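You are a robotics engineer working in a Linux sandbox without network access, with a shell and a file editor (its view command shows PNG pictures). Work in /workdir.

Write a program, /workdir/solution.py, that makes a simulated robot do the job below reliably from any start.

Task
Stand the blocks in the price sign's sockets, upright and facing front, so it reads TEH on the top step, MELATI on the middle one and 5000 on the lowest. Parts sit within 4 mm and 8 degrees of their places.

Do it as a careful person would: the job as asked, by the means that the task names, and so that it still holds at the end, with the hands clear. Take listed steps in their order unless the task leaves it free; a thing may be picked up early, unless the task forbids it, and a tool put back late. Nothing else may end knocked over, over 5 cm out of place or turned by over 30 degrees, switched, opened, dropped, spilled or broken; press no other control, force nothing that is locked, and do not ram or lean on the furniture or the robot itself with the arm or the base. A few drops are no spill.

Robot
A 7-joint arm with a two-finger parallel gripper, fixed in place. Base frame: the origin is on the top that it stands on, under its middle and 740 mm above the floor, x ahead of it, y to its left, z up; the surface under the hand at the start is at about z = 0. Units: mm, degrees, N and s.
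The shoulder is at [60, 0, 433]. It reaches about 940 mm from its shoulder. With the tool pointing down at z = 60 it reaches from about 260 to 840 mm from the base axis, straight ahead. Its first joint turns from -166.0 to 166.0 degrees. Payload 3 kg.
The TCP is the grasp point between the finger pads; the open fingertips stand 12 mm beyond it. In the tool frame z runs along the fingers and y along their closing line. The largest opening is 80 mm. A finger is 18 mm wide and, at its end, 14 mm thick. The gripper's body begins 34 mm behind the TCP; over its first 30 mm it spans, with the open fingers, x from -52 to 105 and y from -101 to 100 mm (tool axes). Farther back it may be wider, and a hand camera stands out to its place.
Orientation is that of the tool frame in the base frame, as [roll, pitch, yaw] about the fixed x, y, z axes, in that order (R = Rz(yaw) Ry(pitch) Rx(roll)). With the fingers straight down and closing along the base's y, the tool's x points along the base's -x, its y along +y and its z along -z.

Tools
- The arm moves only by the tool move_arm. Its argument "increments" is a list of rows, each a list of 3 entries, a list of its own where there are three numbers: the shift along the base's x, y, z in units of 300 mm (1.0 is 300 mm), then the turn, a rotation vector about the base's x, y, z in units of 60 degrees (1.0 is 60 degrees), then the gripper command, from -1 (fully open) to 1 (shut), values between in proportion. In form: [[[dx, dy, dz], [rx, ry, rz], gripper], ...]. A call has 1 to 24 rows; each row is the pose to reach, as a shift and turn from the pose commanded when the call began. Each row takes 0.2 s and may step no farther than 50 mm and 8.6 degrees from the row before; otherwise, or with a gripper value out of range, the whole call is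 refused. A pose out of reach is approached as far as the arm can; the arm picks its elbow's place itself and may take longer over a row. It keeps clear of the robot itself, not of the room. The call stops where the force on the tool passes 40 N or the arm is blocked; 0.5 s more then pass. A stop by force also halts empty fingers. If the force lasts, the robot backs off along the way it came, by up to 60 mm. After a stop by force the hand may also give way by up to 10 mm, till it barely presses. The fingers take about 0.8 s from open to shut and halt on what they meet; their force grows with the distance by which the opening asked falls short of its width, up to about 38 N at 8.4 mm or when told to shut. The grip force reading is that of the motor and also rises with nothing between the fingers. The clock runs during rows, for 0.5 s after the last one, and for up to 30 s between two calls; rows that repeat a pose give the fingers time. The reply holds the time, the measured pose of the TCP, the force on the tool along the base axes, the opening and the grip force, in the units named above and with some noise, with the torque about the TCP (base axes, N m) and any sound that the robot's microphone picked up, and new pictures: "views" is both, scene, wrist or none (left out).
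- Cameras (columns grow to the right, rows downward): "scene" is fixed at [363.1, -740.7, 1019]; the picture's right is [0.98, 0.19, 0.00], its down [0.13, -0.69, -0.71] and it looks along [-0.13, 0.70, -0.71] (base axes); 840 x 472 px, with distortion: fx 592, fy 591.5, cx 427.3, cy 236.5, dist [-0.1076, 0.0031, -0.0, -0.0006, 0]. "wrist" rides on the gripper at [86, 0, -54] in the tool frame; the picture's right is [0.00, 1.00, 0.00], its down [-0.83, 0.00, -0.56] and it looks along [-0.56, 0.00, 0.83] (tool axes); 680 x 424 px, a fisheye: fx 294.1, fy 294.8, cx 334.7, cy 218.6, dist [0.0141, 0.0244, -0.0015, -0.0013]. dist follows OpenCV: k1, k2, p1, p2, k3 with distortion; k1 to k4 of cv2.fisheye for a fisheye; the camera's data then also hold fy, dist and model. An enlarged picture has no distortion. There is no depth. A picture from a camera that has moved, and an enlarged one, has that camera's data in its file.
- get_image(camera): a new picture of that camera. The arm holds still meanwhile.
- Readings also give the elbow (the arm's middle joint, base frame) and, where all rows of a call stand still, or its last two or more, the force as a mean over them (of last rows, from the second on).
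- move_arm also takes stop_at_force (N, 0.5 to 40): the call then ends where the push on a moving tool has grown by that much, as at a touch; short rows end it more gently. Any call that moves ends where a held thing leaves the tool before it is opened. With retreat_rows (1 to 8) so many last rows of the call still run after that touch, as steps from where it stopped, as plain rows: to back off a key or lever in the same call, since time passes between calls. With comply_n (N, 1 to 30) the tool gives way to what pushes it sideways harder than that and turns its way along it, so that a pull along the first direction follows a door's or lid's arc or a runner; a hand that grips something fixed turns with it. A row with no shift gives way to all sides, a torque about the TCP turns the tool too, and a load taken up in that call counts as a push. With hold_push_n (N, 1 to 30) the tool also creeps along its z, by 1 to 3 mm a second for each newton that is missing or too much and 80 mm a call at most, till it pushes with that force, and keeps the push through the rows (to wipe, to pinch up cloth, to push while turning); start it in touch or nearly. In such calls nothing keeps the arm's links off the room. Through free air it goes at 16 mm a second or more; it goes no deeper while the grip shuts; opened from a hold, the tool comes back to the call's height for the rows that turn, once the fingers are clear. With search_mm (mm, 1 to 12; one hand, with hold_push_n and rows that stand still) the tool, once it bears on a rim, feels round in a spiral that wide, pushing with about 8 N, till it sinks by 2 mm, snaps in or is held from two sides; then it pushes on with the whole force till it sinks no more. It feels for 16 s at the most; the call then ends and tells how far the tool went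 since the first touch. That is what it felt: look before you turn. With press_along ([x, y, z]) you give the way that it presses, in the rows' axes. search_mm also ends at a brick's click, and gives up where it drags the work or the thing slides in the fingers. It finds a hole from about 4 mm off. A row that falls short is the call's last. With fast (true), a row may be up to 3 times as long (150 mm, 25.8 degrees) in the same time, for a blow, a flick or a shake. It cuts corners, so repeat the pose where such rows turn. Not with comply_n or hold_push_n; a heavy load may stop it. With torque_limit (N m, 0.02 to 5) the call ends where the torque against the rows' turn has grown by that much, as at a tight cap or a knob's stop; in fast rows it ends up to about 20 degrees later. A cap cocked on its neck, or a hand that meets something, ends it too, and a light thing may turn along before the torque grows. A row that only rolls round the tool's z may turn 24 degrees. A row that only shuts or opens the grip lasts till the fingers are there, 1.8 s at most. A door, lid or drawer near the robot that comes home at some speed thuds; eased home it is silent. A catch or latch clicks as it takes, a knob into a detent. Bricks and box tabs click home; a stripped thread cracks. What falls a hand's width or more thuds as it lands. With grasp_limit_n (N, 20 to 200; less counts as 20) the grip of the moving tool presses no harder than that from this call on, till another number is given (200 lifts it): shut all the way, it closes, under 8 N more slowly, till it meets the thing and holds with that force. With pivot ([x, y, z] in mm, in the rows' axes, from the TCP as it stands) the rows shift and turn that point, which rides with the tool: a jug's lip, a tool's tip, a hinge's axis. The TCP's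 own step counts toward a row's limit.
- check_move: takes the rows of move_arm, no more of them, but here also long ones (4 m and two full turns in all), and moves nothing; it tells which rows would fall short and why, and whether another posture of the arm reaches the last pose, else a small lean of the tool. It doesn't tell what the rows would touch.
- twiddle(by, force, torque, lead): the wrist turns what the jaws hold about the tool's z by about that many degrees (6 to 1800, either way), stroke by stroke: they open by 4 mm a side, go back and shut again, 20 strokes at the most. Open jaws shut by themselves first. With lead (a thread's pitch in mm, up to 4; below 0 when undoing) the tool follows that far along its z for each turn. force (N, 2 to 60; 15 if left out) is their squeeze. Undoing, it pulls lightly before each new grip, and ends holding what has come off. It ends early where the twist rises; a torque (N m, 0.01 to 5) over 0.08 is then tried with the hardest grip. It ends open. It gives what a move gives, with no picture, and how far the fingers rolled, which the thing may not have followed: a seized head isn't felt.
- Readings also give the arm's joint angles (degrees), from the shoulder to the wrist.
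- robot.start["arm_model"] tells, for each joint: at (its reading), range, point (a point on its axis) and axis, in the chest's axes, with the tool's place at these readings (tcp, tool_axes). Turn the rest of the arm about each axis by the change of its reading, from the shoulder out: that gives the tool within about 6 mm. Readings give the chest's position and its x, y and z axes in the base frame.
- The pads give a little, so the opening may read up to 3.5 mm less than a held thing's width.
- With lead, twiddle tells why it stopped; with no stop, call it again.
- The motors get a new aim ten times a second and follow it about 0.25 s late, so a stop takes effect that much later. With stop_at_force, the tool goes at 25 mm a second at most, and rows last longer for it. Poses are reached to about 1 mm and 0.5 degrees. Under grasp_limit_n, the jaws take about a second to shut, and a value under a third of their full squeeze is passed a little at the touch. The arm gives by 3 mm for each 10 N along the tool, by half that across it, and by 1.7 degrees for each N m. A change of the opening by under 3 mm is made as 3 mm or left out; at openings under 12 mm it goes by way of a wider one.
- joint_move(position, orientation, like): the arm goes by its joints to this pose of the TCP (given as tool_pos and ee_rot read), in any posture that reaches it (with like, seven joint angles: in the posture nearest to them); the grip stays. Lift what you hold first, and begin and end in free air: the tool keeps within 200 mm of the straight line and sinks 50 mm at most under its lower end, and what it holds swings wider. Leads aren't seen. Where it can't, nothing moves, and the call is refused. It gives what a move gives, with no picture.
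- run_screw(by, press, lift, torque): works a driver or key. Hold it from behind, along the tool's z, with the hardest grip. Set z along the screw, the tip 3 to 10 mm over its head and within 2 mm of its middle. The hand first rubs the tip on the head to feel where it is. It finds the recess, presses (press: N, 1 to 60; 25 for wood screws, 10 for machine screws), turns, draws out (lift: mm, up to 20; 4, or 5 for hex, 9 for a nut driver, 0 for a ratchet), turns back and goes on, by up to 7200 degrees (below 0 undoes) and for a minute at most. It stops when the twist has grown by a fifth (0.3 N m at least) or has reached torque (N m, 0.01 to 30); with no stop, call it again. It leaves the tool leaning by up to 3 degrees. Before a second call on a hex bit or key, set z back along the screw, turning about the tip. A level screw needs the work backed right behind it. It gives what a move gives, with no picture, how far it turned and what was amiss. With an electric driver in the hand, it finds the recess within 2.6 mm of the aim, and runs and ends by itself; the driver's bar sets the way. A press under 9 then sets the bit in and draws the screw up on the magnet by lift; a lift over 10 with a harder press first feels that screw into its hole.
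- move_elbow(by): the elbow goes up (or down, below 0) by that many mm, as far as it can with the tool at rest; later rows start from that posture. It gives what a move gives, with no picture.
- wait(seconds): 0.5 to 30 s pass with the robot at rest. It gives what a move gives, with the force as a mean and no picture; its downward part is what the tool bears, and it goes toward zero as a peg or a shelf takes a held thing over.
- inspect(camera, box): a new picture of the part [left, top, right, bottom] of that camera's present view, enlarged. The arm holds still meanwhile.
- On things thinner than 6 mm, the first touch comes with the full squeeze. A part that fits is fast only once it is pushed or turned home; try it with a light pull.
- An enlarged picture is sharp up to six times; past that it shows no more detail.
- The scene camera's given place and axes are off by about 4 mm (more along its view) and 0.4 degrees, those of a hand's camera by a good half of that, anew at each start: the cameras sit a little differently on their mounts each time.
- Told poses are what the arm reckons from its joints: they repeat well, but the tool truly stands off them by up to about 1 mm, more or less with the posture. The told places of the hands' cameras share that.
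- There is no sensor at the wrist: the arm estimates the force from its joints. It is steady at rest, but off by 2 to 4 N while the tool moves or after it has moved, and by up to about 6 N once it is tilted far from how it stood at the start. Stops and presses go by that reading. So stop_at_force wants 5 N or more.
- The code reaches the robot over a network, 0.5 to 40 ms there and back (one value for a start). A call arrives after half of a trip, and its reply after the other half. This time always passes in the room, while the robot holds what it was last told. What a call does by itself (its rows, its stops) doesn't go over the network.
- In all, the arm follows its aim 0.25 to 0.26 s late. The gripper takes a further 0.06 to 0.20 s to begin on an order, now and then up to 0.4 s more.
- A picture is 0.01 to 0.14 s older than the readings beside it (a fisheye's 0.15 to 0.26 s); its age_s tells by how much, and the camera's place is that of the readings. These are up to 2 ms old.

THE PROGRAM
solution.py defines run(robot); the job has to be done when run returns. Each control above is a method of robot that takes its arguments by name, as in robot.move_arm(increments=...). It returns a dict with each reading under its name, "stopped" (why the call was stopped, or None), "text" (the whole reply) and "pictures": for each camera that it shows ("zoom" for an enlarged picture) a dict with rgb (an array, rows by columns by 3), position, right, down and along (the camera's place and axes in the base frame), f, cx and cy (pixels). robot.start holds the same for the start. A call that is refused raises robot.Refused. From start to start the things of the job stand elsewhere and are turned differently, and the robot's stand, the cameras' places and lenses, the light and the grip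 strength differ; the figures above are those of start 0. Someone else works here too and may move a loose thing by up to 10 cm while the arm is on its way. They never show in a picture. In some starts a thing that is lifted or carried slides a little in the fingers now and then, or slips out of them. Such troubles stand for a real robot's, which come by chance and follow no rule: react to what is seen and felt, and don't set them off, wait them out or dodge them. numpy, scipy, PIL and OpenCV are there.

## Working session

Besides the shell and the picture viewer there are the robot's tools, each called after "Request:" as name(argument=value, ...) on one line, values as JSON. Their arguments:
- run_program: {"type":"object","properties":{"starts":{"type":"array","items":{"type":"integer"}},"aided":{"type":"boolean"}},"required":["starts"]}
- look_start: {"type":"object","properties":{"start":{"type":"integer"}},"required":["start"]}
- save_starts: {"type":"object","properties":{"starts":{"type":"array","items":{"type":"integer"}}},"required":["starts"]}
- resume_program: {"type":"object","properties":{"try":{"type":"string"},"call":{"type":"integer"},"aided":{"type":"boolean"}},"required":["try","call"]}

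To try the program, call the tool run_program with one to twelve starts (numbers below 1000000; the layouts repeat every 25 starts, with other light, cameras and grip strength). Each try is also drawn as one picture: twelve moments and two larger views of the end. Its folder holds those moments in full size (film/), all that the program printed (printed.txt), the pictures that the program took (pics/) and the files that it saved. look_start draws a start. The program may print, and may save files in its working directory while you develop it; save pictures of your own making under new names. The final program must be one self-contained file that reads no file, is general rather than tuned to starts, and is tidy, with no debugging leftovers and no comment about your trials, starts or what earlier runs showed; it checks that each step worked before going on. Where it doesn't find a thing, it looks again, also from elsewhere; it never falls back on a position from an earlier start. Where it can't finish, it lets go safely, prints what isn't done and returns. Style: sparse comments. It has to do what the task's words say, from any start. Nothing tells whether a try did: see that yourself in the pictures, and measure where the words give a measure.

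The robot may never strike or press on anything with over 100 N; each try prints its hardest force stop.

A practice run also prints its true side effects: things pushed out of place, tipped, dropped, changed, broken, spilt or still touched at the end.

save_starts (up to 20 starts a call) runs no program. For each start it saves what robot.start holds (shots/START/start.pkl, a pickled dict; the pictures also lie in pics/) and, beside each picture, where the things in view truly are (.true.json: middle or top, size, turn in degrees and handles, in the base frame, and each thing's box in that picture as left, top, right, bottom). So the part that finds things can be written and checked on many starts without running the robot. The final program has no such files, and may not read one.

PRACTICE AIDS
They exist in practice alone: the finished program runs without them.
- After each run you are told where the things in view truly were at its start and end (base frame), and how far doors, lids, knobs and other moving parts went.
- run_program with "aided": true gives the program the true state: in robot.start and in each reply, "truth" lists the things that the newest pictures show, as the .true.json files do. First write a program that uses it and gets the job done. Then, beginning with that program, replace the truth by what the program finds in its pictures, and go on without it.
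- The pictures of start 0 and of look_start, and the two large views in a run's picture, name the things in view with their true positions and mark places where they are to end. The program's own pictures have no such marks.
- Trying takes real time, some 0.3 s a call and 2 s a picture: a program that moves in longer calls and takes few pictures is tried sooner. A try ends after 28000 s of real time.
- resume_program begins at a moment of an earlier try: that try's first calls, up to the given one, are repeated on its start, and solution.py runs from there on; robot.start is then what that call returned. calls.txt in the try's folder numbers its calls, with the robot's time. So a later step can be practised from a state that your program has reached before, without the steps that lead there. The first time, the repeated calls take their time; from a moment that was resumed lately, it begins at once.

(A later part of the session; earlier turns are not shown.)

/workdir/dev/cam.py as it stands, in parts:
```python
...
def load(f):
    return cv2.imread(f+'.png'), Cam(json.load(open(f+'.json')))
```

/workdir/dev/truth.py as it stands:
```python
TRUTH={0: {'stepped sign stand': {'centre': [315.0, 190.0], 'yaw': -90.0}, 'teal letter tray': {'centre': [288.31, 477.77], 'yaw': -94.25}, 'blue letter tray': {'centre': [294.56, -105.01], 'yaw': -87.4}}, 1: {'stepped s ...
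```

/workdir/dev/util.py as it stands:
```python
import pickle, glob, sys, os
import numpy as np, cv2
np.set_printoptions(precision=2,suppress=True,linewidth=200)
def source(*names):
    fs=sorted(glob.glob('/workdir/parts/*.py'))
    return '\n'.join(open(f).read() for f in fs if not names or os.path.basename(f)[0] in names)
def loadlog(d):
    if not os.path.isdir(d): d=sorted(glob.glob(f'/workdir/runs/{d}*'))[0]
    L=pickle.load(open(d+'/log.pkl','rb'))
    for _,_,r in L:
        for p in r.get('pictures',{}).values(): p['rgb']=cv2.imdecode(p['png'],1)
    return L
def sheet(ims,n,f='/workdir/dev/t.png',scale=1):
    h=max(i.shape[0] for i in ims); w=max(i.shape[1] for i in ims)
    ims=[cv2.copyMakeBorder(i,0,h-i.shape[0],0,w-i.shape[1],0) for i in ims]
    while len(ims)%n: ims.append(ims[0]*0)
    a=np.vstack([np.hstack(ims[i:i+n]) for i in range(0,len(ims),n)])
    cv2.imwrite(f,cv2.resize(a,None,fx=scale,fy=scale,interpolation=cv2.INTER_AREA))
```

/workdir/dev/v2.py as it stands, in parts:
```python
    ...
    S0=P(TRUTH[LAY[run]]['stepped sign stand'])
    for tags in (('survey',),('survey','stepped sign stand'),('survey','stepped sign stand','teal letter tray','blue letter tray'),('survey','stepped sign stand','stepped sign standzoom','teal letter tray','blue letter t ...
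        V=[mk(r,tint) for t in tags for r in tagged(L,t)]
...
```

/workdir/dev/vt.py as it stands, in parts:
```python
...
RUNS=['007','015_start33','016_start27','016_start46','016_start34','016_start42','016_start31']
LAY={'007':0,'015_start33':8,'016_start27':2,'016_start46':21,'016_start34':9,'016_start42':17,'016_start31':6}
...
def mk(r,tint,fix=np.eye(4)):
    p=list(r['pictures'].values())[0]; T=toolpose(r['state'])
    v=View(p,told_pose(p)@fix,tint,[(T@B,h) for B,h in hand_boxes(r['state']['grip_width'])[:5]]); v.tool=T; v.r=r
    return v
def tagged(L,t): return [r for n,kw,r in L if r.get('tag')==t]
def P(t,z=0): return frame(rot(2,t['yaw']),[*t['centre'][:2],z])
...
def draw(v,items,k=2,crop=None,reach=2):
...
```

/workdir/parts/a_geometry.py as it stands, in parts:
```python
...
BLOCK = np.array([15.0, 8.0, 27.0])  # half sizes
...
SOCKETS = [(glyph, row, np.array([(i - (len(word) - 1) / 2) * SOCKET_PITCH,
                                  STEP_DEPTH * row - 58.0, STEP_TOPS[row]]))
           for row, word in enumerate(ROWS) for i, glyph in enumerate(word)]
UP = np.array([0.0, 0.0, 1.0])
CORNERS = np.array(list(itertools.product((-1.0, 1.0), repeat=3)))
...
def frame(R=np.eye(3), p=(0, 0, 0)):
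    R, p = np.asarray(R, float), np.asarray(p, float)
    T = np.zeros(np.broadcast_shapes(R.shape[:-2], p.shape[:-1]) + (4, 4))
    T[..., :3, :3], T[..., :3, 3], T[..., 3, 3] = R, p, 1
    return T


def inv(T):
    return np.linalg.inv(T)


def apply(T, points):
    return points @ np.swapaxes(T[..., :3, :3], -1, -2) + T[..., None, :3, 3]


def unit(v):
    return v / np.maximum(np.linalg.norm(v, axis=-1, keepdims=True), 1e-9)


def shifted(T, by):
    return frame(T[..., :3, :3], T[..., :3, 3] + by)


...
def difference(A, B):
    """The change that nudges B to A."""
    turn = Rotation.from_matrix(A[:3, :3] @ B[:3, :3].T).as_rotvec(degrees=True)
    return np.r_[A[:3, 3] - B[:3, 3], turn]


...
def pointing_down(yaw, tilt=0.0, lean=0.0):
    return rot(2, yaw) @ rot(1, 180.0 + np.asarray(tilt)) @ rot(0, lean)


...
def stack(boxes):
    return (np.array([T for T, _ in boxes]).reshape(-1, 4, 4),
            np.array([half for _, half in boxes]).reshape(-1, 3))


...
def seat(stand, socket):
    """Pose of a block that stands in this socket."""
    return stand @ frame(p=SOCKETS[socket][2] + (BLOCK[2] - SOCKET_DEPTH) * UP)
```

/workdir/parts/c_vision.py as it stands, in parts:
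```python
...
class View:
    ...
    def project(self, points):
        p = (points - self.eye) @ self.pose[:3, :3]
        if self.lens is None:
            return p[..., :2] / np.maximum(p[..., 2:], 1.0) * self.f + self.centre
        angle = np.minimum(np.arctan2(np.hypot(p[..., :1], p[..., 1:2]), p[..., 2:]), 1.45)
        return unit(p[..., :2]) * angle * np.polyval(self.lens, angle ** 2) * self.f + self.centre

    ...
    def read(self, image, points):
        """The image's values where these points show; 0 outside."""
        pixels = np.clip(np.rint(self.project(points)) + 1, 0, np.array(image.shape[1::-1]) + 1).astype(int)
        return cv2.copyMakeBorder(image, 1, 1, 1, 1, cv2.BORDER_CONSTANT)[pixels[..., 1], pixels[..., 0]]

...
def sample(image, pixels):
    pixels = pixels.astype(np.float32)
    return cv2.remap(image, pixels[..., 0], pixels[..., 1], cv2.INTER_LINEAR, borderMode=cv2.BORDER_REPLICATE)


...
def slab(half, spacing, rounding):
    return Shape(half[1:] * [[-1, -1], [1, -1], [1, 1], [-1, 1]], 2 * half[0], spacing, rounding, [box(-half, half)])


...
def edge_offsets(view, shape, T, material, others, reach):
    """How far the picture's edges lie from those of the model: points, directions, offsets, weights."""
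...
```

View /workdir/dev/t.png

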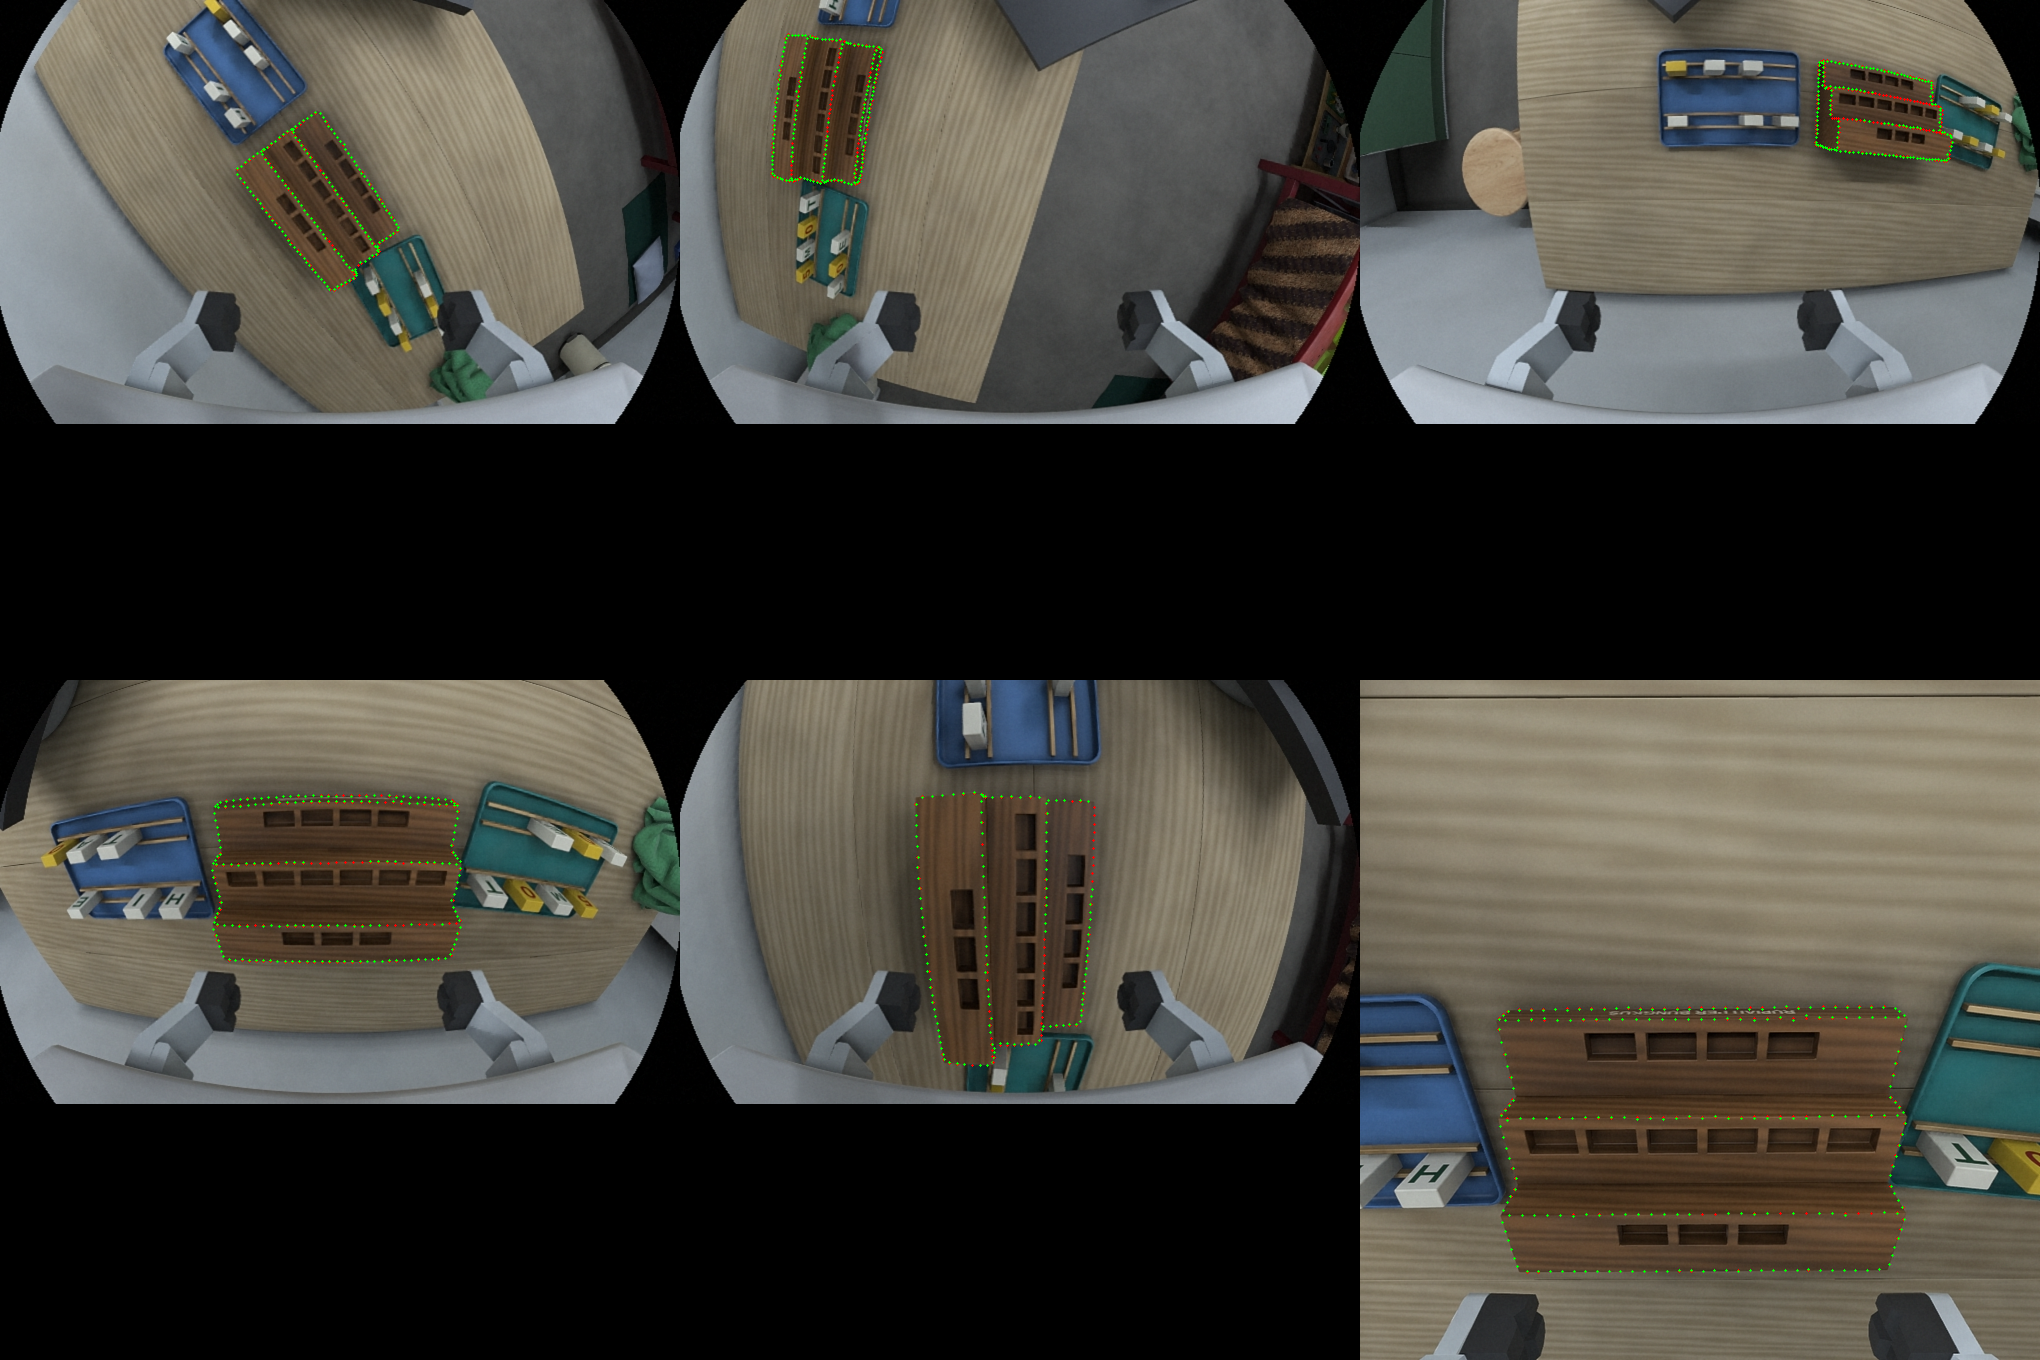

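```bash
cd /workdir; cat > dev/v3.py <<'E'
from vt import *
FIX=pickle.load(open('fix.pkl','rb'))
ims=[]
for run in RUNS[1:]:
    L=loadlog(run); tint,fix,S=FIX[run]
    E=[];H=[];B=[]
    placed=[]
    for r,z in zip(tagged(L,'over'),tagged(L,'overzoom')):
        v=mk(r,tint,fix); vz=mk(z,tint,fix); k=r['k']
        if r['state']['grip_width']<8: continue
        mat='yellow' if SOCKETS[k][0].isdigit() else 'white'
        # nominal in-hand pose
        want=shifted(seat(S,k),22*UP); G=inv(v.tool)@want
        t=np.degrees(np.arcsin(G[0,2])); 
        Rn=min((frame(pointing_down(y,tt),[0,0,21]) for y in (0,180) for tt in (0,10,-10,20,-20,30)),key=lambda A:np.linalg.norm(difference(inv(A),G)[3:]))
        B0=v.tool@inv(Rn)
        others=[(b,BLOCK) for b in placed]
        S1,_=fit([v],STAND_SHAPE,S,'stand',others+[(B0,BLOCK)],[3,3,0,0,0,1.5],reaches=(4,2,1.5,1.5))
        B1,_=fit([vz],BLOCK_SHAPE,B0,mat,[],[3,.5,3,.5,4,.5],reaches=(4,3,2,1.5,1))
        B2,_=fit([v],BLOCK_SHAPE,B0,mat,[],[3,.5,3,.5,4,.5],reaches=(4,3,2,1.5,1))
        E.append(difference(inv(S)@S1,np.eye(4))[[0,1,5]]); H.append(difference(inv(B0)@B1,np.eye(4))); B.append(difference(inv(B0)@B2,np.eye(4)))
        placed.append(seat(S,k))
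        if run in('016_start27','016_start42') and k in (1,5,11): ims.append(draw(vz,[(BLOCK_SHAPE,B1,mat,[]),(STAND_SHAPE,S1,'stand',others+[(B0,BLOCK)])],1))
    print(run,'stand',np.mean(E,0),np.std(E,0),'\n  zoom',np.mean(H,0),np.std(H,0),'\n  fish',np.mean(B,0),np.std(B,0))
    if run=='016_start27': print(np.c_[E,H,B])
sheet(ims,3)
E
cd dev; python3 v3.py
```

```text
015_start33 stand [-0.23  0.22  0.  ] [0.34 0.37 0.11] 
  zoom [ 0.24  0.08  0.93  0.01 -0.34  0.03] [0.24 0.17 0.48 0.03 0.67 0.03] 
  fish [ 0.38  0.07  0.61  0.01 -0.28  0.02] [0.3  0.09 0.46 0.01 0.46 0.01]
016_start27 stand [ 0.04 -0.3  -0.03] [0.37 0.17 0.07] 
  zoom [-0.36 -0.04  0.69 -0.01  0.14 -0.01] [0.43 0.11 0.37 0.02 0.89 0.03] 
  fish [-0.    0.05  0.56  0.01 -0.2   0.01] [0.35 0.07 0.31 0.01 0.59 0.01]
[[ 0.34 -0.2  -0.14 -0.1  -0.07  0.79 -0.01  1.01 -0.01  0.15  0.01  0.57  0.01  0.14  0.  ]
 [-0.   -0.05 -0.13 -0.54 -0.26  0.71 -0.05  0.55 -0.06 -0.04 -0.06  0.57 -0.02  0.22 -0.01]
 [-0.31 -0.12 -0.1  -0.65 -0.03  0.93  0.02  0.98 -0.   -0.19  0.09  0.85  0.02  0.56  0.02]
 [ 0.82 -0.46 -0.06 -0.45  0.09  0.49  0.03 -0.66  0.02  0.12  0.14  0.36  0.03 -0.33  0.03]
 [-0.09 -0.04 -0.06 -1.49  0.11  0.91  0.02 -0.76  0.03 -0.79  0.16  0.78  0.03  0.27  0.04]
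 [ 0.   -0.25  0.06 -0.03  0.08  0.18 -0.    1.06  0.02 -0.14  0.13  0.44  0.02 -0.69  0.03]
 [ 0.3  -0.6   0.05 -0.1  -0.17  0.61 -0.03  0.96 -0.04  0.21 -0.02  0.4  -0.    0.66 -0.  ]
 [-0.16 -0.36  0.04 -0.44 -0.18  0.81 -0.04  0.86 -0.04  0.01 -0.04  0.54 -0.01  0.15 -0.01]
 [-0.79 -0.32 -0.05 -0.27  0.01  0.81 -0.01 -1.31  0.    0.14  0.07  0.56  0.01 -0.71  0.02]
 [ 0.11 -0.45 -0.03 -0.07 -0.08  0.04 -0.01 -0.74 -0.02  0.3   0.03 -0.03  0.02 -0.45  0.01]
 [ 0.15 -0.22  0.01  0.34  0.05  0.46  0.02 -0.97  0.01  0.62  0.1   0.35  0.02 -1.24  0.02]
 [ 0.16 -0.51  0.11 -0.49 -0.08  1.52 -0.01  0.69 -0.02 -0.42  0.03  1.29  0.   -0.95  0.01]]
016_start46 stand [ 0.6   0.07 -0.09] [0.38 0.44 0.14] 
  zoom [-0.16 -0.27  0.45 -0.05 -0.07 -0.06] [0.59 0.09 0.68 0.02 0.87 0.02] 
  fish [ 0.   -0.12  0.24 -0.01 -0.31 -0.03] [0.49 0.05 0.62 0.01 0.55 0.01]
016_start34 stand [ 0.22  0.4  -0.05] [0.39 0.36 0.15] 
  zoom [ 0.11 -0.02  1.04 -0.   -0.87 -0.  ] [0.42 0.09 0.51 0.02 0.51 0.02] 
  fish [ 0.48  0.05  0.83  0.01 -1.12  0.01] [0.35 0.05 0.4  0.01 0.33 0.01]
016_start42 stand [-0.06  0.29 -0.06] [0.3  0.19 0.12] 
  zoom [0.19 0.19 0.98 0.02 0.3  0.04] [0.31 0.13 0.23 0.02 0.63 0.03] 
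  fish [ 0.11  0.13  0.48  0.02 -0.24  0.03] [0.42 0.08 0.21 0.01 0.41 0.02]
016_start31 stand [ 0.2   0.02 -0.13] [0.21 0.24 0.06] 
  zoom [ 0.43 -0.09  0.51 -0.01  0.18 -0.02] [0.29 0.14 0.38 0.03 0.75 0.03] 
  fish [ 0.59  0.02  0.28  0.   -0.24  0.  ] [0.25 0.08 0.4  0.01 0.56 0.02]
```

View /workdir/dev/t.png

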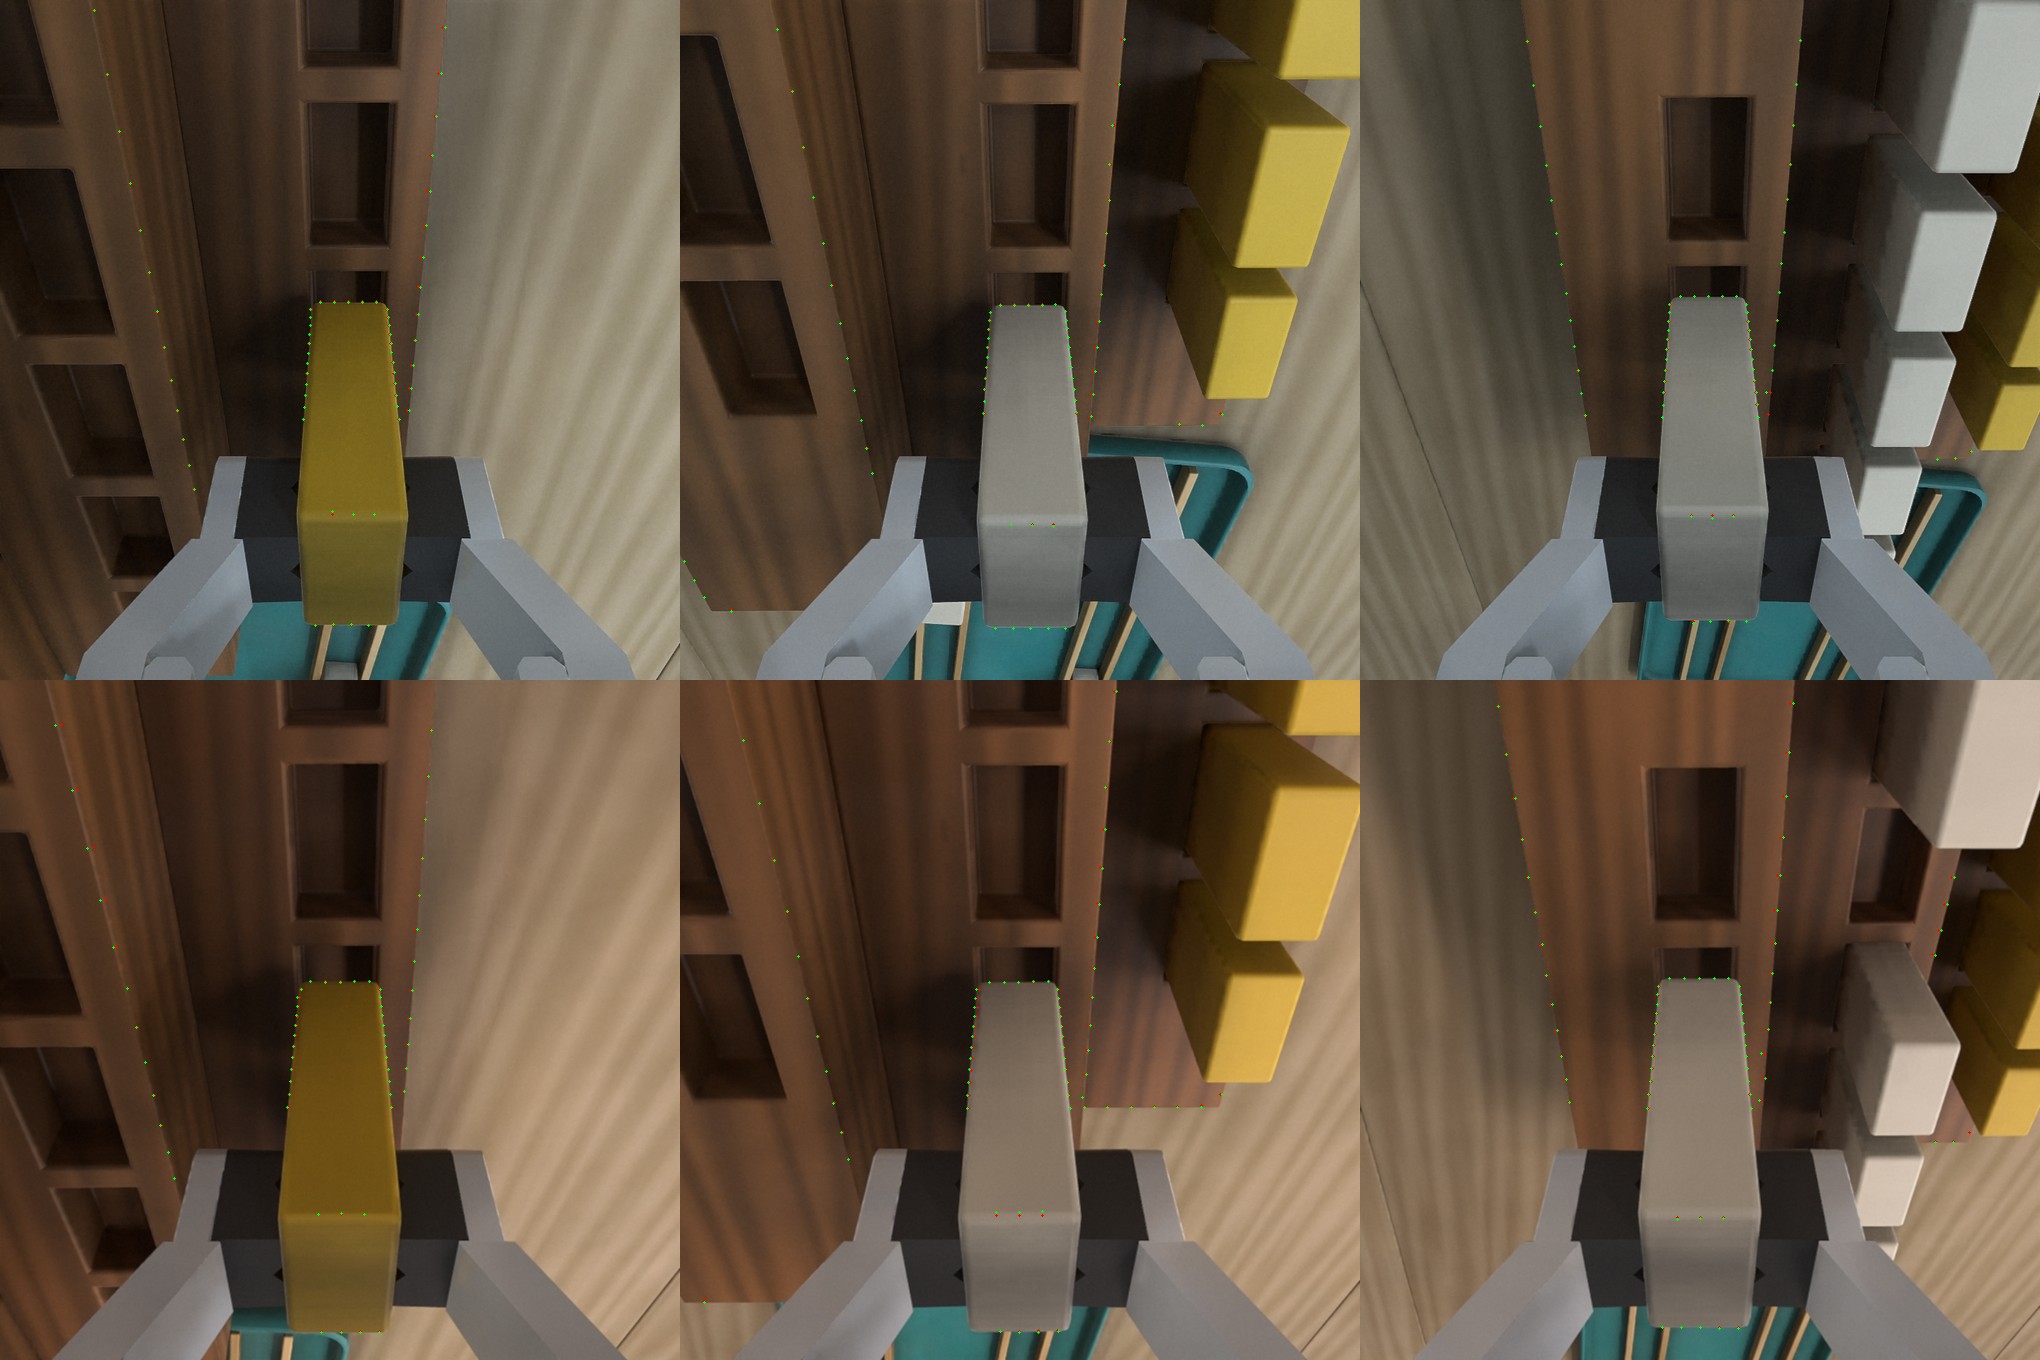

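```bash
cd /workdir; cat > dev/v4.py <<'E'
from vt import *
FIX=pickle.load(open('fix.pkl','rb'))
faces={}; res={r:[] for r in (0.6,1.2,1.8,2.4)}
for run in RUNS:
    L=loadlog(run); tint,fix,S=FIX[run]
    for n,rows in (('teal letter tray',('L0E ','5M0T')),('blue letter tray',(' TA0','HI E'))):
        if not tagged(L,n+'zoom'): continue
        v=mk(tagged(L,n+'zoom')[0],tint,fix); w=mk(tagged(L,n)[0],tint,fix)
        B=[(g,P(TRUTH[LAY[run]][n])@frame(p=[(i-1.5)*58,(j-.5)*85,31])) for j,ww in enumerate(rows) for i,g in enumerate(ww) if g!=' ']
        for g,T0 in B:
            if not v.read(v.valid,apply(T0,CORNERS*BLOCK)).all(): continue
            mat='yellow' if g.isdigit() else 'white'; others=[(T,BLOCK) for _,T in B if T is not T0]
            for r in res:
                sh=slab(BLOCK,3,r)
                T,_=fit([v],sh,T0,mat,others,[4,4,4,.1,.1,5],reaches=(4,3,2,1.5,1))
                p,a,o,wt,f=edge_offsets(v,sh,T,mat,others,1.2); res[r].append((T[2,3],np.sqrt(np.average(np.minimum(o*o,.25),weights=wt))))
            T,_=fit([v],BLOCK_SHAPE,T0,mat,others,[4,4,.1,.1,.1,5],reaches=(4,3,2,1.5,1))
            c=(unit(v.eye-T[:3,3])@-T[:3,1])
            x,z=np.meshgrid(np.arange(-15,15,.2)+.1,np.arange(27,-27,-.2)-.1)
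            im=sample(v.rgb,v.project(apply(T,np.stack([x,x*0-8,z],-1))))
            faces.setdefault(g,[]).append((c,im))
for r in res: print(r,np.mean(res[r],0),np.std(res[r],0))
ims=[]
for g in 'TEHMLAI50':
    f=sorted(faces[g],key=lambda x:-x[0])[:4]; m=np.mean([i for c,i in f],0); G=m[...,1]; ink=G<.62*np.median(G); ink[:20]=ink[-35:]=0; ink[:,:8]=ink[:,-8:]=0
    ys,xs=np.nonzero(ink); print(g,[round(c,2) for c,_ in f],'x',xs.min()*.2-15,xs.max()*.2-14.8,'z',27-ys.max()*.2-.2,27-ys.min()*.2)
    m=m[...,::-1].astype(np.uint8).copy(); m[::25,::5]=(255,0,0); m[::5,::25]=(255,0,0); ims.append(m)
sheet(ims,9,scale=1.5)
pickle.dump(faces,open('faces.pkl','wb'))
E
cd dev; python3 v4.py
```

```text
0.6 [31.08  0.2 ] [0.44 0.04]
1.2 [31.73  0.23] [0.46 0.04]
1.8 [31.9   0.29] [0.5  0.04]
2.4 [31.67  0.31] [0.45 0.03]
T [np.float64(0.6), np.float64(0.49), np.float64(0.49), np.float64(0.49)] x -11.0 13.400000000000002 z -20.000000000000004 19.8
E [np.float64(0.5), np.float64(0.49), np.float64(0.49), np.float64(0.48)] x -13.4 13.400000000000002 z -20.000000000000004 19.4
H [np.float64(0.5), np.float64(0.49), np.float64(0.49), np.float64(0.48)] x -13.4 13.400000000000002 z -20.000000000000004 18.799999999999997
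M [np.float64(0.62), np.float64(0.51), np.float64(0.51), np.float64(0.51)] x -9.8 9.400000000000002 z -2.400000000000003 15.799999999999999
L [np.float64(0.4), np.float64(0.23), np.float64(0.23), np.float64(0.23)] x -12.4 9.400000000000002 z -20.000000000000004 19.2
A [np.float64(0.24), np.float64(0.23), np.float64(0.23), np.float64(0.23)] x -13.4 13.400000000000002 z -20.000000000000004 17.6
I [np.float64(0.51), np.float64(0.51), np.float64(0.51), np.float64(0.51)] x -13.4 13.400000000000002 z -20.000000000000004 20.0
5 [np.float64(0.6), np.float64(0.49), np.float64(0.49), np.float64(0.49)] x -13.4 13.400000000000002 z -20.000000000000004 20.6
0 [np.float64(0.62), np.float64(0.51), np.float64(0.51), np.float64(0.51)] x -9.0 8.2 z -5.599999999999999 20.2
```

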